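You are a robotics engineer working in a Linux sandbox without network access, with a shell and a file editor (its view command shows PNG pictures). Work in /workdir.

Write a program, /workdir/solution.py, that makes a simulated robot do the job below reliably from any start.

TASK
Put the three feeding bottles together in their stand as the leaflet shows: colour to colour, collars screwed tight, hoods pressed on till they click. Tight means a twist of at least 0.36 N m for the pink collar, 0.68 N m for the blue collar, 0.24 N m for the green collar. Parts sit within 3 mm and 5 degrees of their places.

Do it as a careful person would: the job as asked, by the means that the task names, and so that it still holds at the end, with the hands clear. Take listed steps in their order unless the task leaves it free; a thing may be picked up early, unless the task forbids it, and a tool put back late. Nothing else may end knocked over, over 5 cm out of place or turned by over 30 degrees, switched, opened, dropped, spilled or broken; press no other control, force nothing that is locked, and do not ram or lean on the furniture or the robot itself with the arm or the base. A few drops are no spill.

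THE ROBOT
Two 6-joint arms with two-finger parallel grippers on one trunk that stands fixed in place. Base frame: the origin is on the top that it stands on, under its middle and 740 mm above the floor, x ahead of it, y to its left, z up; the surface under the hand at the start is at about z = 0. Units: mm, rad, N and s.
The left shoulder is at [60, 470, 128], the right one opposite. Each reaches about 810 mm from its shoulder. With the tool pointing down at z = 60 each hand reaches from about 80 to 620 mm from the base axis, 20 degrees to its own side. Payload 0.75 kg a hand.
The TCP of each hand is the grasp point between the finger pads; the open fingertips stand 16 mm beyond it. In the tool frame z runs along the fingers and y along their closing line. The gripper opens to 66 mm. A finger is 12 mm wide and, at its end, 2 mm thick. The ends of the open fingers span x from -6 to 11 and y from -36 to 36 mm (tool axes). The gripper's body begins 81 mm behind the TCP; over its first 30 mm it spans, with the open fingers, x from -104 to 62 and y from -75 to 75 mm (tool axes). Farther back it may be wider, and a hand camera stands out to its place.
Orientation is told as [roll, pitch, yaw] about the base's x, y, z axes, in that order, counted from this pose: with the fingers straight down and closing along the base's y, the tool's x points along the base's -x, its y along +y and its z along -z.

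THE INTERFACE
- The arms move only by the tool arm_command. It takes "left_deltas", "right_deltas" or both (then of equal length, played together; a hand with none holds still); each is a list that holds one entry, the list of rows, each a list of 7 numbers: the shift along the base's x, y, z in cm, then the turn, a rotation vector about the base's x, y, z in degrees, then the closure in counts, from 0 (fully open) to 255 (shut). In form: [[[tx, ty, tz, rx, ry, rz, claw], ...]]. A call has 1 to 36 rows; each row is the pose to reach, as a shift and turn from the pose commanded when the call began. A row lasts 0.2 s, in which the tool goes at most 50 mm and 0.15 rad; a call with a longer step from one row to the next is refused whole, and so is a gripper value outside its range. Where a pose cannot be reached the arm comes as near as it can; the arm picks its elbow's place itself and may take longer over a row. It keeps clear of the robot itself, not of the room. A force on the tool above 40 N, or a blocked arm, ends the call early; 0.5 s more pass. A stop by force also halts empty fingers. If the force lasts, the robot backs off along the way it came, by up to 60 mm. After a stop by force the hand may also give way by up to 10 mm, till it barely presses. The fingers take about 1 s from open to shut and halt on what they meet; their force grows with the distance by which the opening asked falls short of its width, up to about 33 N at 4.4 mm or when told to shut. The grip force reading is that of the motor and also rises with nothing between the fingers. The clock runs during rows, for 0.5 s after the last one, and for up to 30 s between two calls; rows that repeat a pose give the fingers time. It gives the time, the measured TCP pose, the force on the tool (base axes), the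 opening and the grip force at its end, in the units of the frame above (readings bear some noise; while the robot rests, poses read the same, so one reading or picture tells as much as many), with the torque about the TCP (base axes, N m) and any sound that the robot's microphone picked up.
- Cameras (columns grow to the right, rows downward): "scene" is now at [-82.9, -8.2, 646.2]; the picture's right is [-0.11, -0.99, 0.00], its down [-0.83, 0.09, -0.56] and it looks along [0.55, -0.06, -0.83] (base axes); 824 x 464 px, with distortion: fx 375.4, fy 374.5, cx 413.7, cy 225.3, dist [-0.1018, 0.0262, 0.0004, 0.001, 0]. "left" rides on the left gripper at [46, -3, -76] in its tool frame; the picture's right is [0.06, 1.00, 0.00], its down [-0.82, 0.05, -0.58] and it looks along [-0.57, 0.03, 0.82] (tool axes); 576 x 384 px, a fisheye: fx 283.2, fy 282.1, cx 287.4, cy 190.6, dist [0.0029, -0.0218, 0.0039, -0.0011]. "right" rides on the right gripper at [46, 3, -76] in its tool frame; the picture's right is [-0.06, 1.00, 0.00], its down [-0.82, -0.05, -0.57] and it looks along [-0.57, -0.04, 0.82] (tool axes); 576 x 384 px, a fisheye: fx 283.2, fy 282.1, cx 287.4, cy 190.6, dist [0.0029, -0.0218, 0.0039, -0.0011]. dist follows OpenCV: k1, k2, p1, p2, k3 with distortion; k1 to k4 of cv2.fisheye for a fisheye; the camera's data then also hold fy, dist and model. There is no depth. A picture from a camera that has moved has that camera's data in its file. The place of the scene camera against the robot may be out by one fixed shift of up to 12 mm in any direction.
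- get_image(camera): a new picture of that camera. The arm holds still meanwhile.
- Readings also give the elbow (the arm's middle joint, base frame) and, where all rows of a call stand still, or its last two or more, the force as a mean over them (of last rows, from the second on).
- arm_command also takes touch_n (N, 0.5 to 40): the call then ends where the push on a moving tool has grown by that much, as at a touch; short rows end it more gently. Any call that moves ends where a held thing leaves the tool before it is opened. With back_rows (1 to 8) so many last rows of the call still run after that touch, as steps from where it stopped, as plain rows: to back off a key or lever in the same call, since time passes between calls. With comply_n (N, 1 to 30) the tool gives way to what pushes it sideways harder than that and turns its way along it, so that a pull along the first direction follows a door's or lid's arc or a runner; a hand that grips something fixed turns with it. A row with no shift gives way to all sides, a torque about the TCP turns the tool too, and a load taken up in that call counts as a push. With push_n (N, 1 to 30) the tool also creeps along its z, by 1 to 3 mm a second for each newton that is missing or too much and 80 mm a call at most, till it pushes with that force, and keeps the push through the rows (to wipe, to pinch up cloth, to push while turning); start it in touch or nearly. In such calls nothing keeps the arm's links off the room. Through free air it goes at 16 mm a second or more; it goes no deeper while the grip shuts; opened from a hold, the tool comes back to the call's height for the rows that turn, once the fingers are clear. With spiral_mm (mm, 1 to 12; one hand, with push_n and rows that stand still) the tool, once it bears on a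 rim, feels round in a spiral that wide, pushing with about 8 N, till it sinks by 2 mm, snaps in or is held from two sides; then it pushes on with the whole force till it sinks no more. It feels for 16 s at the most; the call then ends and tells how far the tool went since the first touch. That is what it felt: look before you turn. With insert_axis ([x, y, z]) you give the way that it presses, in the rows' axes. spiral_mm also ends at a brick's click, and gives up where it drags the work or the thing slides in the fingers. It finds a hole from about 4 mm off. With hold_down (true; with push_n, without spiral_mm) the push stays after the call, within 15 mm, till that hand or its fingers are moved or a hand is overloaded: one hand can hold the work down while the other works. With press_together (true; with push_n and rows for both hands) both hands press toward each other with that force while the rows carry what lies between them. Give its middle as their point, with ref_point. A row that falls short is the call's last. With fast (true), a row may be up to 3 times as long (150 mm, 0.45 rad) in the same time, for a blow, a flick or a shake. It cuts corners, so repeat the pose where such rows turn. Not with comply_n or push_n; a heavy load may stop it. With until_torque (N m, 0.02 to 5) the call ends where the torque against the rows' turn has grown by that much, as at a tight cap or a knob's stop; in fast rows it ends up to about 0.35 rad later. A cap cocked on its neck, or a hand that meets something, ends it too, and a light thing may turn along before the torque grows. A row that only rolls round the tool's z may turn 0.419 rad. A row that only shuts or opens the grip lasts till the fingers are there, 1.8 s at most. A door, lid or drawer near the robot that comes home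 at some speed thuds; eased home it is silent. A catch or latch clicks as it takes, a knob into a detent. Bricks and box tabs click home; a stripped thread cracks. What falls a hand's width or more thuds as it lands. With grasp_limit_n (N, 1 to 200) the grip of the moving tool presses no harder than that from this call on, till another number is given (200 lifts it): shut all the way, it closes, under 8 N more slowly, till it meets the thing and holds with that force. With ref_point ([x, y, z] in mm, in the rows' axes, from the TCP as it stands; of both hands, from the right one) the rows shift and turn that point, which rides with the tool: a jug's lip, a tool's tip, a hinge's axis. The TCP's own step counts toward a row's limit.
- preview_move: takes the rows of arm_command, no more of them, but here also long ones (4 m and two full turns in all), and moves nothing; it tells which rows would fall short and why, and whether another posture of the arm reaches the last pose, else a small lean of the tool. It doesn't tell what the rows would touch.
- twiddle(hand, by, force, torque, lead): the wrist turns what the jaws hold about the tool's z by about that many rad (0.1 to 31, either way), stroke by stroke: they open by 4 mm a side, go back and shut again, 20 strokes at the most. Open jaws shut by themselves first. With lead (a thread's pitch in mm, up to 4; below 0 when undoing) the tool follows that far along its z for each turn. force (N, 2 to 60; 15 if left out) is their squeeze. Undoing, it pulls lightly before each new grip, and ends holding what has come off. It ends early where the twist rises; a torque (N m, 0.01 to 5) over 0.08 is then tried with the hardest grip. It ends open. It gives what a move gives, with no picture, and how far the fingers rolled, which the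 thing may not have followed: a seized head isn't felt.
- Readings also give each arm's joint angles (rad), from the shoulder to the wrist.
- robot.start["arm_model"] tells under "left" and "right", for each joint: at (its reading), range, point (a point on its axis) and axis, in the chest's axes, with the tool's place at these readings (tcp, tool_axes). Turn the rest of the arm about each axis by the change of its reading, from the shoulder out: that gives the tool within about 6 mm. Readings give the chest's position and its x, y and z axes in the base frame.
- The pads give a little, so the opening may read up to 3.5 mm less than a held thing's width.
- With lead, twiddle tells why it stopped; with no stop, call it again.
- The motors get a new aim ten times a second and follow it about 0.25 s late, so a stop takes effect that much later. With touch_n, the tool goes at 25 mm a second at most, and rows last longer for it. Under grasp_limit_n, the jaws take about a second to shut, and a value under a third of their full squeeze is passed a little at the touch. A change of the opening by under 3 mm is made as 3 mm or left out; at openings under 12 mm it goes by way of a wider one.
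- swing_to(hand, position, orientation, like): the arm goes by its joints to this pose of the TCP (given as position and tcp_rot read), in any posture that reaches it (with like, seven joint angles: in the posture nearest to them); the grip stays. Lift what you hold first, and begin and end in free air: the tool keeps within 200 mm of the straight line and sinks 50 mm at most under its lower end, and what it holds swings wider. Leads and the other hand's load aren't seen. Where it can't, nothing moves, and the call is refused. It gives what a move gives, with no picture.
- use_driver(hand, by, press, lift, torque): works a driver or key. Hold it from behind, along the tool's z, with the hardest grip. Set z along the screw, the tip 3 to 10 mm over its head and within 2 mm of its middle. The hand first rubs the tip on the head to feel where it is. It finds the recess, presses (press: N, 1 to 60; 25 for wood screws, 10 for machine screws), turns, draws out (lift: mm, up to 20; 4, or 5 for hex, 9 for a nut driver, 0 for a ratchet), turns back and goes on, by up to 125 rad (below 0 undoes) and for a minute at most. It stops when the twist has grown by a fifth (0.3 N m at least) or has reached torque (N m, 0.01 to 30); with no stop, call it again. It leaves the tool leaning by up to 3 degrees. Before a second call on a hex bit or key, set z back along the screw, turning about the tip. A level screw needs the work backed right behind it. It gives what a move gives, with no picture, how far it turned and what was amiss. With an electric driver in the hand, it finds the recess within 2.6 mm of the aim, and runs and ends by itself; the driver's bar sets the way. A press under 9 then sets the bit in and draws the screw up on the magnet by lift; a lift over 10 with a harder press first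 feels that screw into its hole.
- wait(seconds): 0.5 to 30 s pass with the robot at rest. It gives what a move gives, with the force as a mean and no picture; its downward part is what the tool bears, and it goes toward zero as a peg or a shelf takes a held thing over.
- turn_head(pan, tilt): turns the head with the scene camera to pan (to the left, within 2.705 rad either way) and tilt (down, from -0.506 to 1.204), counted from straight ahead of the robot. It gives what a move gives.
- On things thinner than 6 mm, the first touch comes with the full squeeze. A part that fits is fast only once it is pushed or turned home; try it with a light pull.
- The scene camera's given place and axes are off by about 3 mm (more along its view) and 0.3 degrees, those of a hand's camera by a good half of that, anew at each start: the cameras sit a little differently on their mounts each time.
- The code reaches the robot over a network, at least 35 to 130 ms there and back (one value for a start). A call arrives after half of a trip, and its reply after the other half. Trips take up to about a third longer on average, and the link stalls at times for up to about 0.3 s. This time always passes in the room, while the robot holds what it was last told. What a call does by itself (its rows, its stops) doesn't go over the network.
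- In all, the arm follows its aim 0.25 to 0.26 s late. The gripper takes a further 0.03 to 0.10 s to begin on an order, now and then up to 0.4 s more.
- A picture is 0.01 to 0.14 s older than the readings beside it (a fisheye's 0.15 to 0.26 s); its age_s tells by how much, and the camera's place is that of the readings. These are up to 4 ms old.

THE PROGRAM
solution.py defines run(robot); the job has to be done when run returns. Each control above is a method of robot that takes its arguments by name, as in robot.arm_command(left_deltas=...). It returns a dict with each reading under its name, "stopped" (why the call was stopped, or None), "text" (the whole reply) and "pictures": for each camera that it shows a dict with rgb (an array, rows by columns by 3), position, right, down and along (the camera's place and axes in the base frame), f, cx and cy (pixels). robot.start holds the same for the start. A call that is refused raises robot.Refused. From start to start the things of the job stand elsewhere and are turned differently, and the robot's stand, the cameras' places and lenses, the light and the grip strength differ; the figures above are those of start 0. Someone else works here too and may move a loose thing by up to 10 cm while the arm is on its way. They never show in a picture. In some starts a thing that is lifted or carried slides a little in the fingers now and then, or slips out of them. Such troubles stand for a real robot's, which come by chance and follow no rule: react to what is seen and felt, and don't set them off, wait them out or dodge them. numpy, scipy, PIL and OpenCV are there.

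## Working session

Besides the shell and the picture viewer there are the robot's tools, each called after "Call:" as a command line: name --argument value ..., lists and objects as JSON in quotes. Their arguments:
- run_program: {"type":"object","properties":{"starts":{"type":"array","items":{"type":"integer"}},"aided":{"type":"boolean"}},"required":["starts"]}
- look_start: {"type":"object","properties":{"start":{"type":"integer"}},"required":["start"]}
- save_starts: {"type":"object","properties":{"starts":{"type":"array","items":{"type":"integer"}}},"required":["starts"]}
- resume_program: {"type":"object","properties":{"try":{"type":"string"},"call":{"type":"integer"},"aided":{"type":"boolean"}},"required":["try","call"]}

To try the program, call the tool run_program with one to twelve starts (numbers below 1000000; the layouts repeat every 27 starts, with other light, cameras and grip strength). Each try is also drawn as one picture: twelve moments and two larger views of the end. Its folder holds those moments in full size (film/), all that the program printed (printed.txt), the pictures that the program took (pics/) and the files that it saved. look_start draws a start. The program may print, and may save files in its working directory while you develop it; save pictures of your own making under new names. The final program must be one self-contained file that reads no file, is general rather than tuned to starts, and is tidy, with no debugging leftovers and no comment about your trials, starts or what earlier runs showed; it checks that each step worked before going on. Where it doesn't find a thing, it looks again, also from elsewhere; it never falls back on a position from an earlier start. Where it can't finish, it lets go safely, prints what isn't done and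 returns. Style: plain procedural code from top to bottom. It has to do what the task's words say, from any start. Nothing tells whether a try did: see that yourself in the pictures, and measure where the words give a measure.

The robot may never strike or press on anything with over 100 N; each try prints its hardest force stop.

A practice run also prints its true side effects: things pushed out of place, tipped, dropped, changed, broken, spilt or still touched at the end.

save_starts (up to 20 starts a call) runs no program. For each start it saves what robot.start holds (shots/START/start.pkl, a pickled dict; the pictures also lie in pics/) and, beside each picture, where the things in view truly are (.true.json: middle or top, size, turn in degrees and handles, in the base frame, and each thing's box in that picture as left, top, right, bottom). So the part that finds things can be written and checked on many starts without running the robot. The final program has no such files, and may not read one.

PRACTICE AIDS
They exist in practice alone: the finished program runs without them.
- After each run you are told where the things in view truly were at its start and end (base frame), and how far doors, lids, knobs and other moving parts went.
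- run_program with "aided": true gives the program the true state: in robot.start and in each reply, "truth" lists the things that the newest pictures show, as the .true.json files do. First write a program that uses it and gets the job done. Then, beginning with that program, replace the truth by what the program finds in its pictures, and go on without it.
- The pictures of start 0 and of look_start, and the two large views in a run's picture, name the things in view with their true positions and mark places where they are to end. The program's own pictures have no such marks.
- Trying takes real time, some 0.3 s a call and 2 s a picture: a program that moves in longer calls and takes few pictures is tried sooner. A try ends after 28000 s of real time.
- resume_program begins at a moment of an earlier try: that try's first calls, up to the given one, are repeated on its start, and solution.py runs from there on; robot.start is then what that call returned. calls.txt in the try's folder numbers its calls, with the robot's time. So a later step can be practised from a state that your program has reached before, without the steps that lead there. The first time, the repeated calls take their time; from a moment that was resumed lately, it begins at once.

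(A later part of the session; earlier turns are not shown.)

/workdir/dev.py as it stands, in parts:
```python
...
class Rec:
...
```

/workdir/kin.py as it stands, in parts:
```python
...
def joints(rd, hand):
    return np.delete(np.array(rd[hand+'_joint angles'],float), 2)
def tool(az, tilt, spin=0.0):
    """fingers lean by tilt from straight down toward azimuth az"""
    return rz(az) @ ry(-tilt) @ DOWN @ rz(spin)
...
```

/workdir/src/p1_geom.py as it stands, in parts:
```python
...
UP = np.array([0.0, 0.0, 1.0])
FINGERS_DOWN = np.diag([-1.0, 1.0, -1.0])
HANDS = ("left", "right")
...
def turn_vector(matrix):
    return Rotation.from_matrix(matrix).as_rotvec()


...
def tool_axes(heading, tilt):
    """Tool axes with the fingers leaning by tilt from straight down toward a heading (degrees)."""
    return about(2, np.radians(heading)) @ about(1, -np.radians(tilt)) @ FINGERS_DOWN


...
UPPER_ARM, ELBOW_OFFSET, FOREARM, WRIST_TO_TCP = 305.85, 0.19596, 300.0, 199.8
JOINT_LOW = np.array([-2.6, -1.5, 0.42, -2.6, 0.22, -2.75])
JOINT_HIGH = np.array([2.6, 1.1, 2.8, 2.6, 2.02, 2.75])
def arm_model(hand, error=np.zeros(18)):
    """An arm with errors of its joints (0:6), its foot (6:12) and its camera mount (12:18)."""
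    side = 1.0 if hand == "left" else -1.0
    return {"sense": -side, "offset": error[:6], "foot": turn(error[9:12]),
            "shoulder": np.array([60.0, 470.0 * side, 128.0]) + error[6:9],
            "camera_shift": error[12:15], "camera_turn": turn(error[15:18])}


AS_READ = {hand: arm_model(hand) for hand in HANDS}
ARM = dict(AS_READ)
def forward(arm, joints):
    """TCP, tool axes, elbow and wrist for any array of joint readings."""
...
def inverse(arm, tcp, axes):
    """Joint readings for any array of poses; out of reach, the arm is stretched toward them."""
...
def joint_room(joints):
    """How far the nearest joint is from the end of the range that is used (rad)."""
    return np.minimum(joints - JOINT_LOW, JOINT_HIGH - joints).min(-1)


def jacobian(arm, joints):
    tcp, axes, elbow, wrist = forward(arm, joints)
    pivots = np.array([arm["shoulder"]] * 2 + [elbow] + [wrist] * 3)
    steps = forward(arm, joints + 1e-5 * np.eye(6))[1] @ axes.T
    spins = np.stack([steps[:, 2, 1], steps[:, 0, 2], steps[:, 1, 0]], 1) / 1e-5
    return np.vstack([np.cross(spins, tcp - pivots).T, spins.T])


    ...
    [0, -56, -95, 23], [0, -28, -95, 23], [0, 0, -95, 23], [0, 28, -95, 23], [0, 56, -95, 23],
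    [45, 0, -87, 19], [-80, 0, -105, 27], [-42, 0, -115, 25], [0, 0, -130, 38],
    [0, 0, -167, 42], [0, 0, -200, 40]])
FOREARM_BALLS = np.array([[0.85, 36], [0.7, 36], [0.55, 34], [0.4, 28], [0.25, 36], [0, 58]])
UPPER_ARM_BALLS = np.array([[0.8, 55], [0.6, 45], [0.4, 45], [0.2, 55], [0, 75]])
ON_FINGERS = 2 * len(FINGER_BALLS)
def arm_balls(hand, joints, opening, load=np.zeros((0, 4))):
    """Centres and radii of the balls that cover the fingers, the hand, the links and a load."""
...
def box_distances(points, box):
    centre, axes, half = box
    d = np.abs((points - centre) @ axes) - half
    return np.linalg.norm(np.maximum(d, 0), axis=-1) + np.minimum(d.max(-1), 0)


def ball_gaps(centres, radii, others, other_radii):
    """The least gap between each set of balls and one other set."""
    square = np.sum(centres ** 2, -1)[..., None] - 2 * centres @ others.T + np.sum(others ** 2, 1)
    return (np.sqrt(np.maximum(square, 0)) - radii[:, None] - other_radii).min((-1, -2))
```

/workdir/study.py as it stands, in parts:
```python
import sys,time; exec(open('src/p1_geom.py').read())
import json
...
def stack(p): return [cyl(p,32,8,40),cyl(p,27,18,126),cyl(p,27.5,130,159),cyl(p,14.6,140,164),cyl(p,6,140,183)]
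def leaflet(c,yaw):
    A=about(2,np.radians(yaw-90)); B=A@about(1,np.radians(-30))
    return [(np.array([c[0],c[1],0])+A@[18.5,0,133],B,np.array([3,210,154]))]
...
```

```bash
cd /workdir
python - <<'E'
s=open('src/p1_geom.py').read()
s=s.replace("JOINT_LOW = np.array([-2.6, -1.5, 0.42,","JOINT_LOW = np.array([-2.6, -1.5, 0.5,")
s=s.replace("""    [45, 0, -87, 19], [-80, 0, -105, 27], [-42, 0, -115, 25], [0, 0, -130, 38],
    [0, 0, -167, 42], [0, 0, -200, 40]])""","""    [47, 0, -85, 17], [-82, 0, -105, 32], [-42, 0, -118, 24], [0, 0, -130, 36],
    [0, 0, -167, 40], [0, 0, -200, 36]])""")
s=s.replace("[[0.85, 36], [0.7, 36], [0.55, 34], [0.4, 28], [0.25, 36], [0, 58]]","[[0.87, 32], [0.73, 34], [0.59, 32], [0.45, 30], [0.31, 34], [0.17, 44], [0, 52]]")
s=s.replace("[[0.8, 55], [0.6, 45], [0.4, 45], [0.2, 55], [0, 75]]","[[0.85, 42], [0.7, 34], [0.56, 32], [0.42, 32], [0.28, 36], [0.1, 60]]")
open('src/p1_geom.py','w').write(s)
E
cat > src/p2_motion.py <<'E'


# ---------------------------------------------------------------- moving the arms

STIFFNESS = np.array([43, 265, 227, 10.5, 37, 10.4]) * 1000     # N mm per rad
READING = {}    # the newest readings
COMMAND = {}    # per hand: the joints last commanded
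CLAW = {}       # per hand: the closure last commanded
SLIDING = {}    # per hand: the way each joint last moved
TRIM = {}       # per hand: the fine correction in force


def read_pose(hand):
    axes = Rotation.from_euler("xyz", READING[hand + "_tcp_rot"]).as_matrix() @ FINGERS_DOWN
    return np.array(READING[hand + "_position"], float), axes


def joints_at(hand, tcp, axes):
    """The joint readings, sharpened by a pose read with them."""
    q = np.delete(np.array(READING[hand + "_joint angles"], float), 2)
    p, r = forward(AS_READ[hand], q)[:2]
    weight = np.array([0.01, 0.01, 0.01, 1, 1, 1])
    j = jacobian(AS_READ[hand], q) * weight[:, None]
    miss = np.concatenate([tcp - p, turn_vector(axes @ r.T)]) * weight
    return q + np.linalg.solve(j.T @ j + np.eye(6), j.T @ miss)


def joints_now(hand):
    return joints_at(hand, *read_pose(hand))


def pose_now(hand):
    return forward(ARM[hand], joints_now(hand))[:2]


def opening_now(hand):
    return READING[hand + "_width"]


def claw_for(opening):
    return float(np.clip((66 - opening) / 0.26, 0, 255))


def joint_lag(hand, joints):
    """By how much the soft joints sag, and half the band within which friction holds them."""
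    tcp, _, _, wrist = forward(AS_READ[hand], joints)
    reach = np.linalg.norm(((tcp + wrist) / 2 - AS_READ[hand]["shoulder"])[..., :2], axis=-1)
    load = ((reach - 100) / 520)[..., None]
    sag = np.array([0, 0, -0.012, 0, -0.002, 0]) + load * [0, -0.022, 0, 0, 0, 0]
    return sag, np.array([0.0045, 0, 0.006, 0.004, 0.004, 0.005]) + load * [0, 0.0143, 0, 0, 0, 0]


def with_lead(hand, path, force=None):
    """Joint commands under which the arm follows a path, and presses with a force if given."""
    sag, band = joint_lag(hand, path)
    commands, last = path + sag + TRIM[hand], joints_now(hand)
    for i, q in enumerate(path):
        moves = np.abs(q - last) > 0.0015
        SLIDING[hand] = np.where(moves, np.sign(q - last), SLIDING[hand])
        last = np.where(moves, q, last)
        commands[i] += SLIDING[hand] * band[i]
        if force is not None:
            commands[i] += np.broadcast_to(force, (len(path), 3))[i] @ jacobian(ARM[hand], q)[:3] / STIFFNESS
    return commands


def step_sizes(hand, path, shift, swing):
    """The steps of a joint path, in units of the given shift (mm) or swing (rad) of the tool."""
    tcp, axes = forward(AS_READ[hand], path)[:2]
    cosine = (np.sum(axes[1:] * axes[:-1], (1, 2)) - 1) / 2
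    return np.max([np.linalg.norm(np.diff(tcp, axis=0), axis=1) / shift,
                   np.arccos(np.clip(cosine, -1, 1)) / swing,
                   np.abs(np.diff(path, axis=0)).max(1) / (1.6 * swing)], 0)


def resample(rows, places):
    return np.stack([np.interp(places, np.arange(len(rows)), c) for c in rows.T], 1)


def paced(hand, corners, shift=42, swing=0.13):
    """Rows along a joint path, at most this shift and swing apart and gentle at both ends."""
    fine = resample(np.array(corners), np.linspace(0, len(corners) - 1, 12 * len(corners) - 11))
    gone = np.concatenate([[0], np.cumsum(step_sizes(hand, fine, shift, swing) + 1e-9)])
    n = int(gone[-1] + 2.3)
    pace = np.minimum(1, np.minimum(0.5 * np.arange(1, n + 1), 0.36 * np.arange(n, 0, -1)))
    return resample(fine, np.interp(np.cumsum(pace) / pace.sum() * gone[-1], gone, np.arange(len(fine))))


def drive(robot, commands, rest=1, claws=None, **options):
    """Plays joint commands on one hand or both; gives the reason if they were stopped."""
    n = max(len(c) for c in commands.values()) + rest
    paths = {h: resample(np.vstack([COMMAND[h], c]), np.arange(n + 1)) for h, c in commands.items()}
    parts = np.max([step_sizes(h, p, 47, 0.142) for h, p in paths.items()], 0).astype(int) + 1
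    places = np.concatenate([i + np.arange(1, k + 1) / k for i, k in enumerate(parts)])
    READING["heard"] = ""
    for chunk in np.array_split(places, (len(places) + 35) // 36):
        rows, heard = {}, READING["heard"]
        for hand, path in paths.items():
            tcp, axes = forward(AS_READ[hand], np.vstack([COMMAND[hand], resample(path, chunk)]))[:2]
            claw = [CLAW[hand] if claws is None else claws[min(int(np.ceil(c)), len(claws)) - 1] for c in chunk]
            rows[hand + "_deltas"] = [np.column_stack([
                (tcp[1:] - tcp[0]) / 10, np.degrees(turn_vector(axes[1:] @ axes[0].T)), claw]).tolist()]
            COMMAND[hand], CLAW[hand] = resample(path, chunk[-1:])[0], claw[-1]
        READING.update(robot.arm_command(**rows, **options))
        READING["heard"] = heard + str(READING["heard"] or "")
        if READING["stopped"]:
            for hand in paths:
                COMMAND[hand] = joints_now(hand)
            return READING["stopped"]
    return None


def line_to(hand, tcp, axes, step=8):
    """The joints along a straight line from the hand's pose to the given one."""
    p, r = pose_now(hand)
    swing = turn_vector(axes @ r.T)
    n = int(max(np.linalg.norm(tcp - p) / step, np.linalg.norm(swing) / 0.05)) + 1
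    t = np.arange(n + 1)[:, None] / n
    return inverse(ARM[hand], p + t * (tcp - p), Rotation.from_rotvec(t * swing).as_matrix() @ r)


def glide(robot, hand, tcp, axes, step=16, rest=1, force=None, **options):
    """Moves the hand straight to a pose."""
    path = paced(hand, line_to(hand, tcp, axes), step)
    return drive(robot, {hand: with_lead(hand, path, force)}, rest, **options)


def settle(robot, hand, point, target, within=0.7, tries=3):
    """Brings a point that rides with the tool to a target, mainly by the light wrist joints."""
    for attempt in range(tries + 1):
        q = joints_now(hand)
        tcp, axes = forward(ARM[hand], q)[:2]
        miss = target - tcp - axes @ point
        if attempt == tries or (np.linalg.norm(miss[:2]) < within and abs(miss[2]) < 2 * within):
            return miss
        j = jacobian(ARM[hand], q)
        j = j[:3] + np.cross(j[3:].T, axes @ point).T
        freedom = np.array([0.5 if np.linalg.norm(miss[:2]) > 3 else 0, 0, 0.6, 1, 1, 0])
        j = j * freedom
        change = freedom * (j.T @ np.linalg.solve(j @ j.T + 400 * np.eye(3), np.clip(miss, -8, 8)))
        change *= np.abs(change) > 0.001
        way = np.where(change != 0, np.sign(change), SLIDING[hand])
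        command = COMMAND[hand] + change + 0.85 * (way - SLIDING[hand]) * joint_lag(hand, q)[1]
        SLIDING[hand] = way
        TRIM[hand] = TRIM[hand] + change
        drive(robot, {hand: command[None]})


def set_grip(robot, hand, claw, limit=200):
    CLAW[hand] = claw
    return drive(robot, {hand: COMMAND[hand][None]}, grasp_limit_n=limit)


def wake(robot):
    """Gives both arms a known command, a little above where they are."""
    READING.update(robot.start)
    for hand in HANDS:
        tcp = read_pose(hand)[0] + 10 * UP
        READING.update(robot.swing_to(hand=hand, position=tcp.tolist(), orientation=[0, 0, 0]))
        COMMAND[hand] = inverse(AS_READ[hand], tcp, FINGERS_DOWN)
        CLAW[hand], SLIDING[hand], TRIM[hand] = 0, np.zeros(6), np.zeros(6)
E
cat > t6.py <<'E'
exec(open('src/p1_geom.py').read()); exec(open('src/p2_motion.py').read())
from study import leaflet
np.set_printoptions(precision=2,suppress=True,linewidth=200)
SURVEY=[(290,-470,235,0,-5),(400,-430,225,-45,0),(480,-340,215,5,10),(400,-330,200,-20,28),(320,-290,235,35,-5),(520,-290,215,110,8),(440,-150,230,145,-8),(420,-190,215,55,0),(370,-220,200,80,30)]
ORDER={'right':[0,1,2,3,4,5,6,7,8],'left':[0,4,8,7,6,5,3,2,1]}
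def pose(h,i):
    x,y,z,a,t=SURVEY[i]; s=1 if h=='right' else -1
    return inverse(ARM[h],np.array([x,y*s,z]),tool_axes(a*s,t))
if __name__=='__main__':
  for i in range(9): print(i,pose('right',i),joint_room(pose('right',i)).round(2))
  Q={h:inverse(ARM[h],np.array([316,160*(1 if h=='left' else -1),260]),FINGERS_DOWN) for h in HANDS}
  boxes=[leaflet([x,y],yaw)[0] for x,y,yaw in [(211,-150,95),(211,-150,84),(211,100,98),(211,100,85)]]
  for k in range(9):
    P={h:paced(h,[Q[h],pose(h,ORDER[h][k])]) for h in HANDS}; n=max(map(len,P.values())); B={}
    for h in HANDS: Q[h]=P[h][-1]; B[h]=arm_balls(h,resample(P[h],np.arange(n)),66)
    print(k,n,'arms',int(min(ball_gaps(B['left'][0][i],B['left'][1],B['right'][0][i],B['right'][1]) for i in range(n))),'low',[int((B[h][0][:,:31,2]-B[h][1][:31]).min()) for h in HANDS],'leaflet',[int(min((box_distances(B[h][0],b)-B[h][1]).min() for b in boxes)) for h in HANDS],[round(joint_room(P[h]).min(),2) for h in HANDS])
E
python t6.py
```

```text
0 [ 0.   -0.37  1.92  0.    1.67  0.  ] 0.35
1 [ 0.12 -0.06  1.65  0.    1.55  0.9 ] 0.47
2 [ 0.32  0.16  1.42 -0.04  1.39  0.23] 0.63
3 [ 0.6  -0.16  1.92 -0.44  1.12  1.09] 0.88
4 [ 0.61 -0.09  1.65 -0.    1.66 -0.01] 0.36
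5 [ 0.32  0.51  0.88  0.14  1.75 -1.58] 0.27
6 [ 0.75  0.51  0.84 -0.14  1.76 -1.8 ] 0.26
7 [ 0.66  0.34  1.15  0.    1.65 -0.3 ] 0.37
8 [ 0.48 -0.08  1.85  0.47  1.08 -1.08] 0.86
0 10 arms 196 low [218, 218] leaflet [102, 54] [np.float64(0.3), np.float64(0.3)]
1 8 arms 575 low [218, 208] leaflet [83, 94] [np.float64(0.35), np.float64(0.36)]
2 10 arms 439 low [182, 198] leaflet [82, 70] [np.float64(0.38), np.float64(0.48)]
3 7 arms 341 low [184, 183] leaflet [67, 71] [np.float64(0.37), np.float64(0.66)]
4 14 arms 258 low [198, 182] leaflet [29, 87] [np.float64(0.26), np.float64(0.36)]
5 12 arms 273 low [198, 198] leaflet [33, 35] [np.float64(0.26), np.float64(0.27)]
6 20 arms 266 low [183, 198] leaflet [82, -5] [np.float64(0.29), np.float64(0.26)]
7 14 arms 301 low [184, 198] leaflet [116, -3] [np.float64(0.63), np.float64(0.26)]
8 9 arms 364 low [198, 183] leaflet [118, 35] [np.float64(0.47), np.float64(0.41)]
```

```bash
cd /workdir; sed -i 's/(440,-150,230,145,-8)/(470,-215,235,140,-6)/' t6.py; python t6.py | tail -4
cat > solution.py <<'E'
import sys,os,pickle; sys.path.insert(0,'/workdir')
from t6 import *
from dev import Rec
def run(robot):
    sys.stdout=open('out.txt','w',buffering=1)
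    r=Rec(robot); wake(r); READING.update(r.turn_head(pan=0.0,tilt=0.9))
    def note(tag):
        pickle.dump(('note',dict(cmd=dict(COMMAND),sl=dict(SLIDING)),{},tag),r.f)
    for k in range(9):
        s=drive(r,{h:with_lead(h,paced(h,[joints_now(h),pose(h,ORDER[h][k])])) for h in HANDS},rest=2); note('survey')
        print(k,s,[(pose_now(h)[0]-forward(ARM[h],pose(h,ORDER[h][k]))[0]).round(1) for h in HANDS])
        if k in(0,1): r.get_image(camera='scene')
        for h in HANDS: r.get_image(camera=h)
    G=np.array([3,0,8.])
    for h,p,a,t in [('right',[520,-90,200],60,35),('right',[400,-150,190],45,15)]:
        R=tool_axes(a,t); p=np.array(p,float); TRIM[h]=np.zeros(6)
        drive(r,{h:with_lead(h,paced(h,[joints_now(h),inverse(ARM[h],p+[0,0,40]-R@G,R)]))}); note('hover')
        glide(r,h,p-R@G,R); note('down'); e=lambda p:(p-pose_now(h)[0]-pose_now(h)[1]@G).round(1)
        print('glide',e(p),[settle(r,h,G,p,within=0.4,tries=1).round(1) for i in range(3)],end=' ')
        glide(r,h,p-R@G-12*UP,R,step=8); print('then',e(p-12*UP))
    if os.getcwd().endswith('start12'):
        C=pickle.load(open('/workdir/calib.pkl','rb')); h='right'; TRIM[h]=np.zeros(6)
        X=C[12,h][0]; ARM[h]=arm_model(h,np.concatenate([np.radians(X[0]),X[2,:3],np.radians(X[2,3:]),np.zeros(6)]))
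        def tr(tag): print(tag,READING[h+'_width'],READING[h+'_force'],READING[h+'_ft_torque'],[(t['centre'],t['yaw'],t['tilt']) for t in r.get_image(camera=h)['truth'] if t['name']=='bottle stand'])
        R=tool_axes(90,15); p=np.array([437,-20,35.]); CLAW[h]=claw_for(22)
        drive(r,{h:with_lead(h,paced(h,[joints_now(h),inverse(ARM[h],p+[0,0,150]-R@G,R)]))})
        glide(r,h,p-R@G,R); print(settle(r,h,G,p)); tr('pre'); set_grip(r,h,255); tr('grip')
        glide(r,h,p-R@G+65*UP,R); tr('lift')
        R=tool_axes(5,15); p=np.array([460,-45,35.])+30*R[:,1]
        glide(r,h,p-R@G+65*UP,R,step=30); tr('turned'); glide(r,h,p-R@G,R); tr('down'); set_grip(r,h,claw_for(22)); glide(r,h,p-R@G+80*UP,R); tr('left')
E
```

```text
5 12 arms 329 low [198, 198] leaflet [57, 35] [np.float64(0.27), np.float64(0.27)]
6 20 arms 325 low [183, 199] leaflet [82, 13] [np.float64(0.29), np.float64(0.27)]
7 13 arms 344 low [184, 198] leaflet [116, 13] [np.float64(0.63), np.float64(0.28)]
8 9 arms 364 low [198, 183] leaflet [118, 35] [np.float64(0.47), np.float64(0.41)]
```

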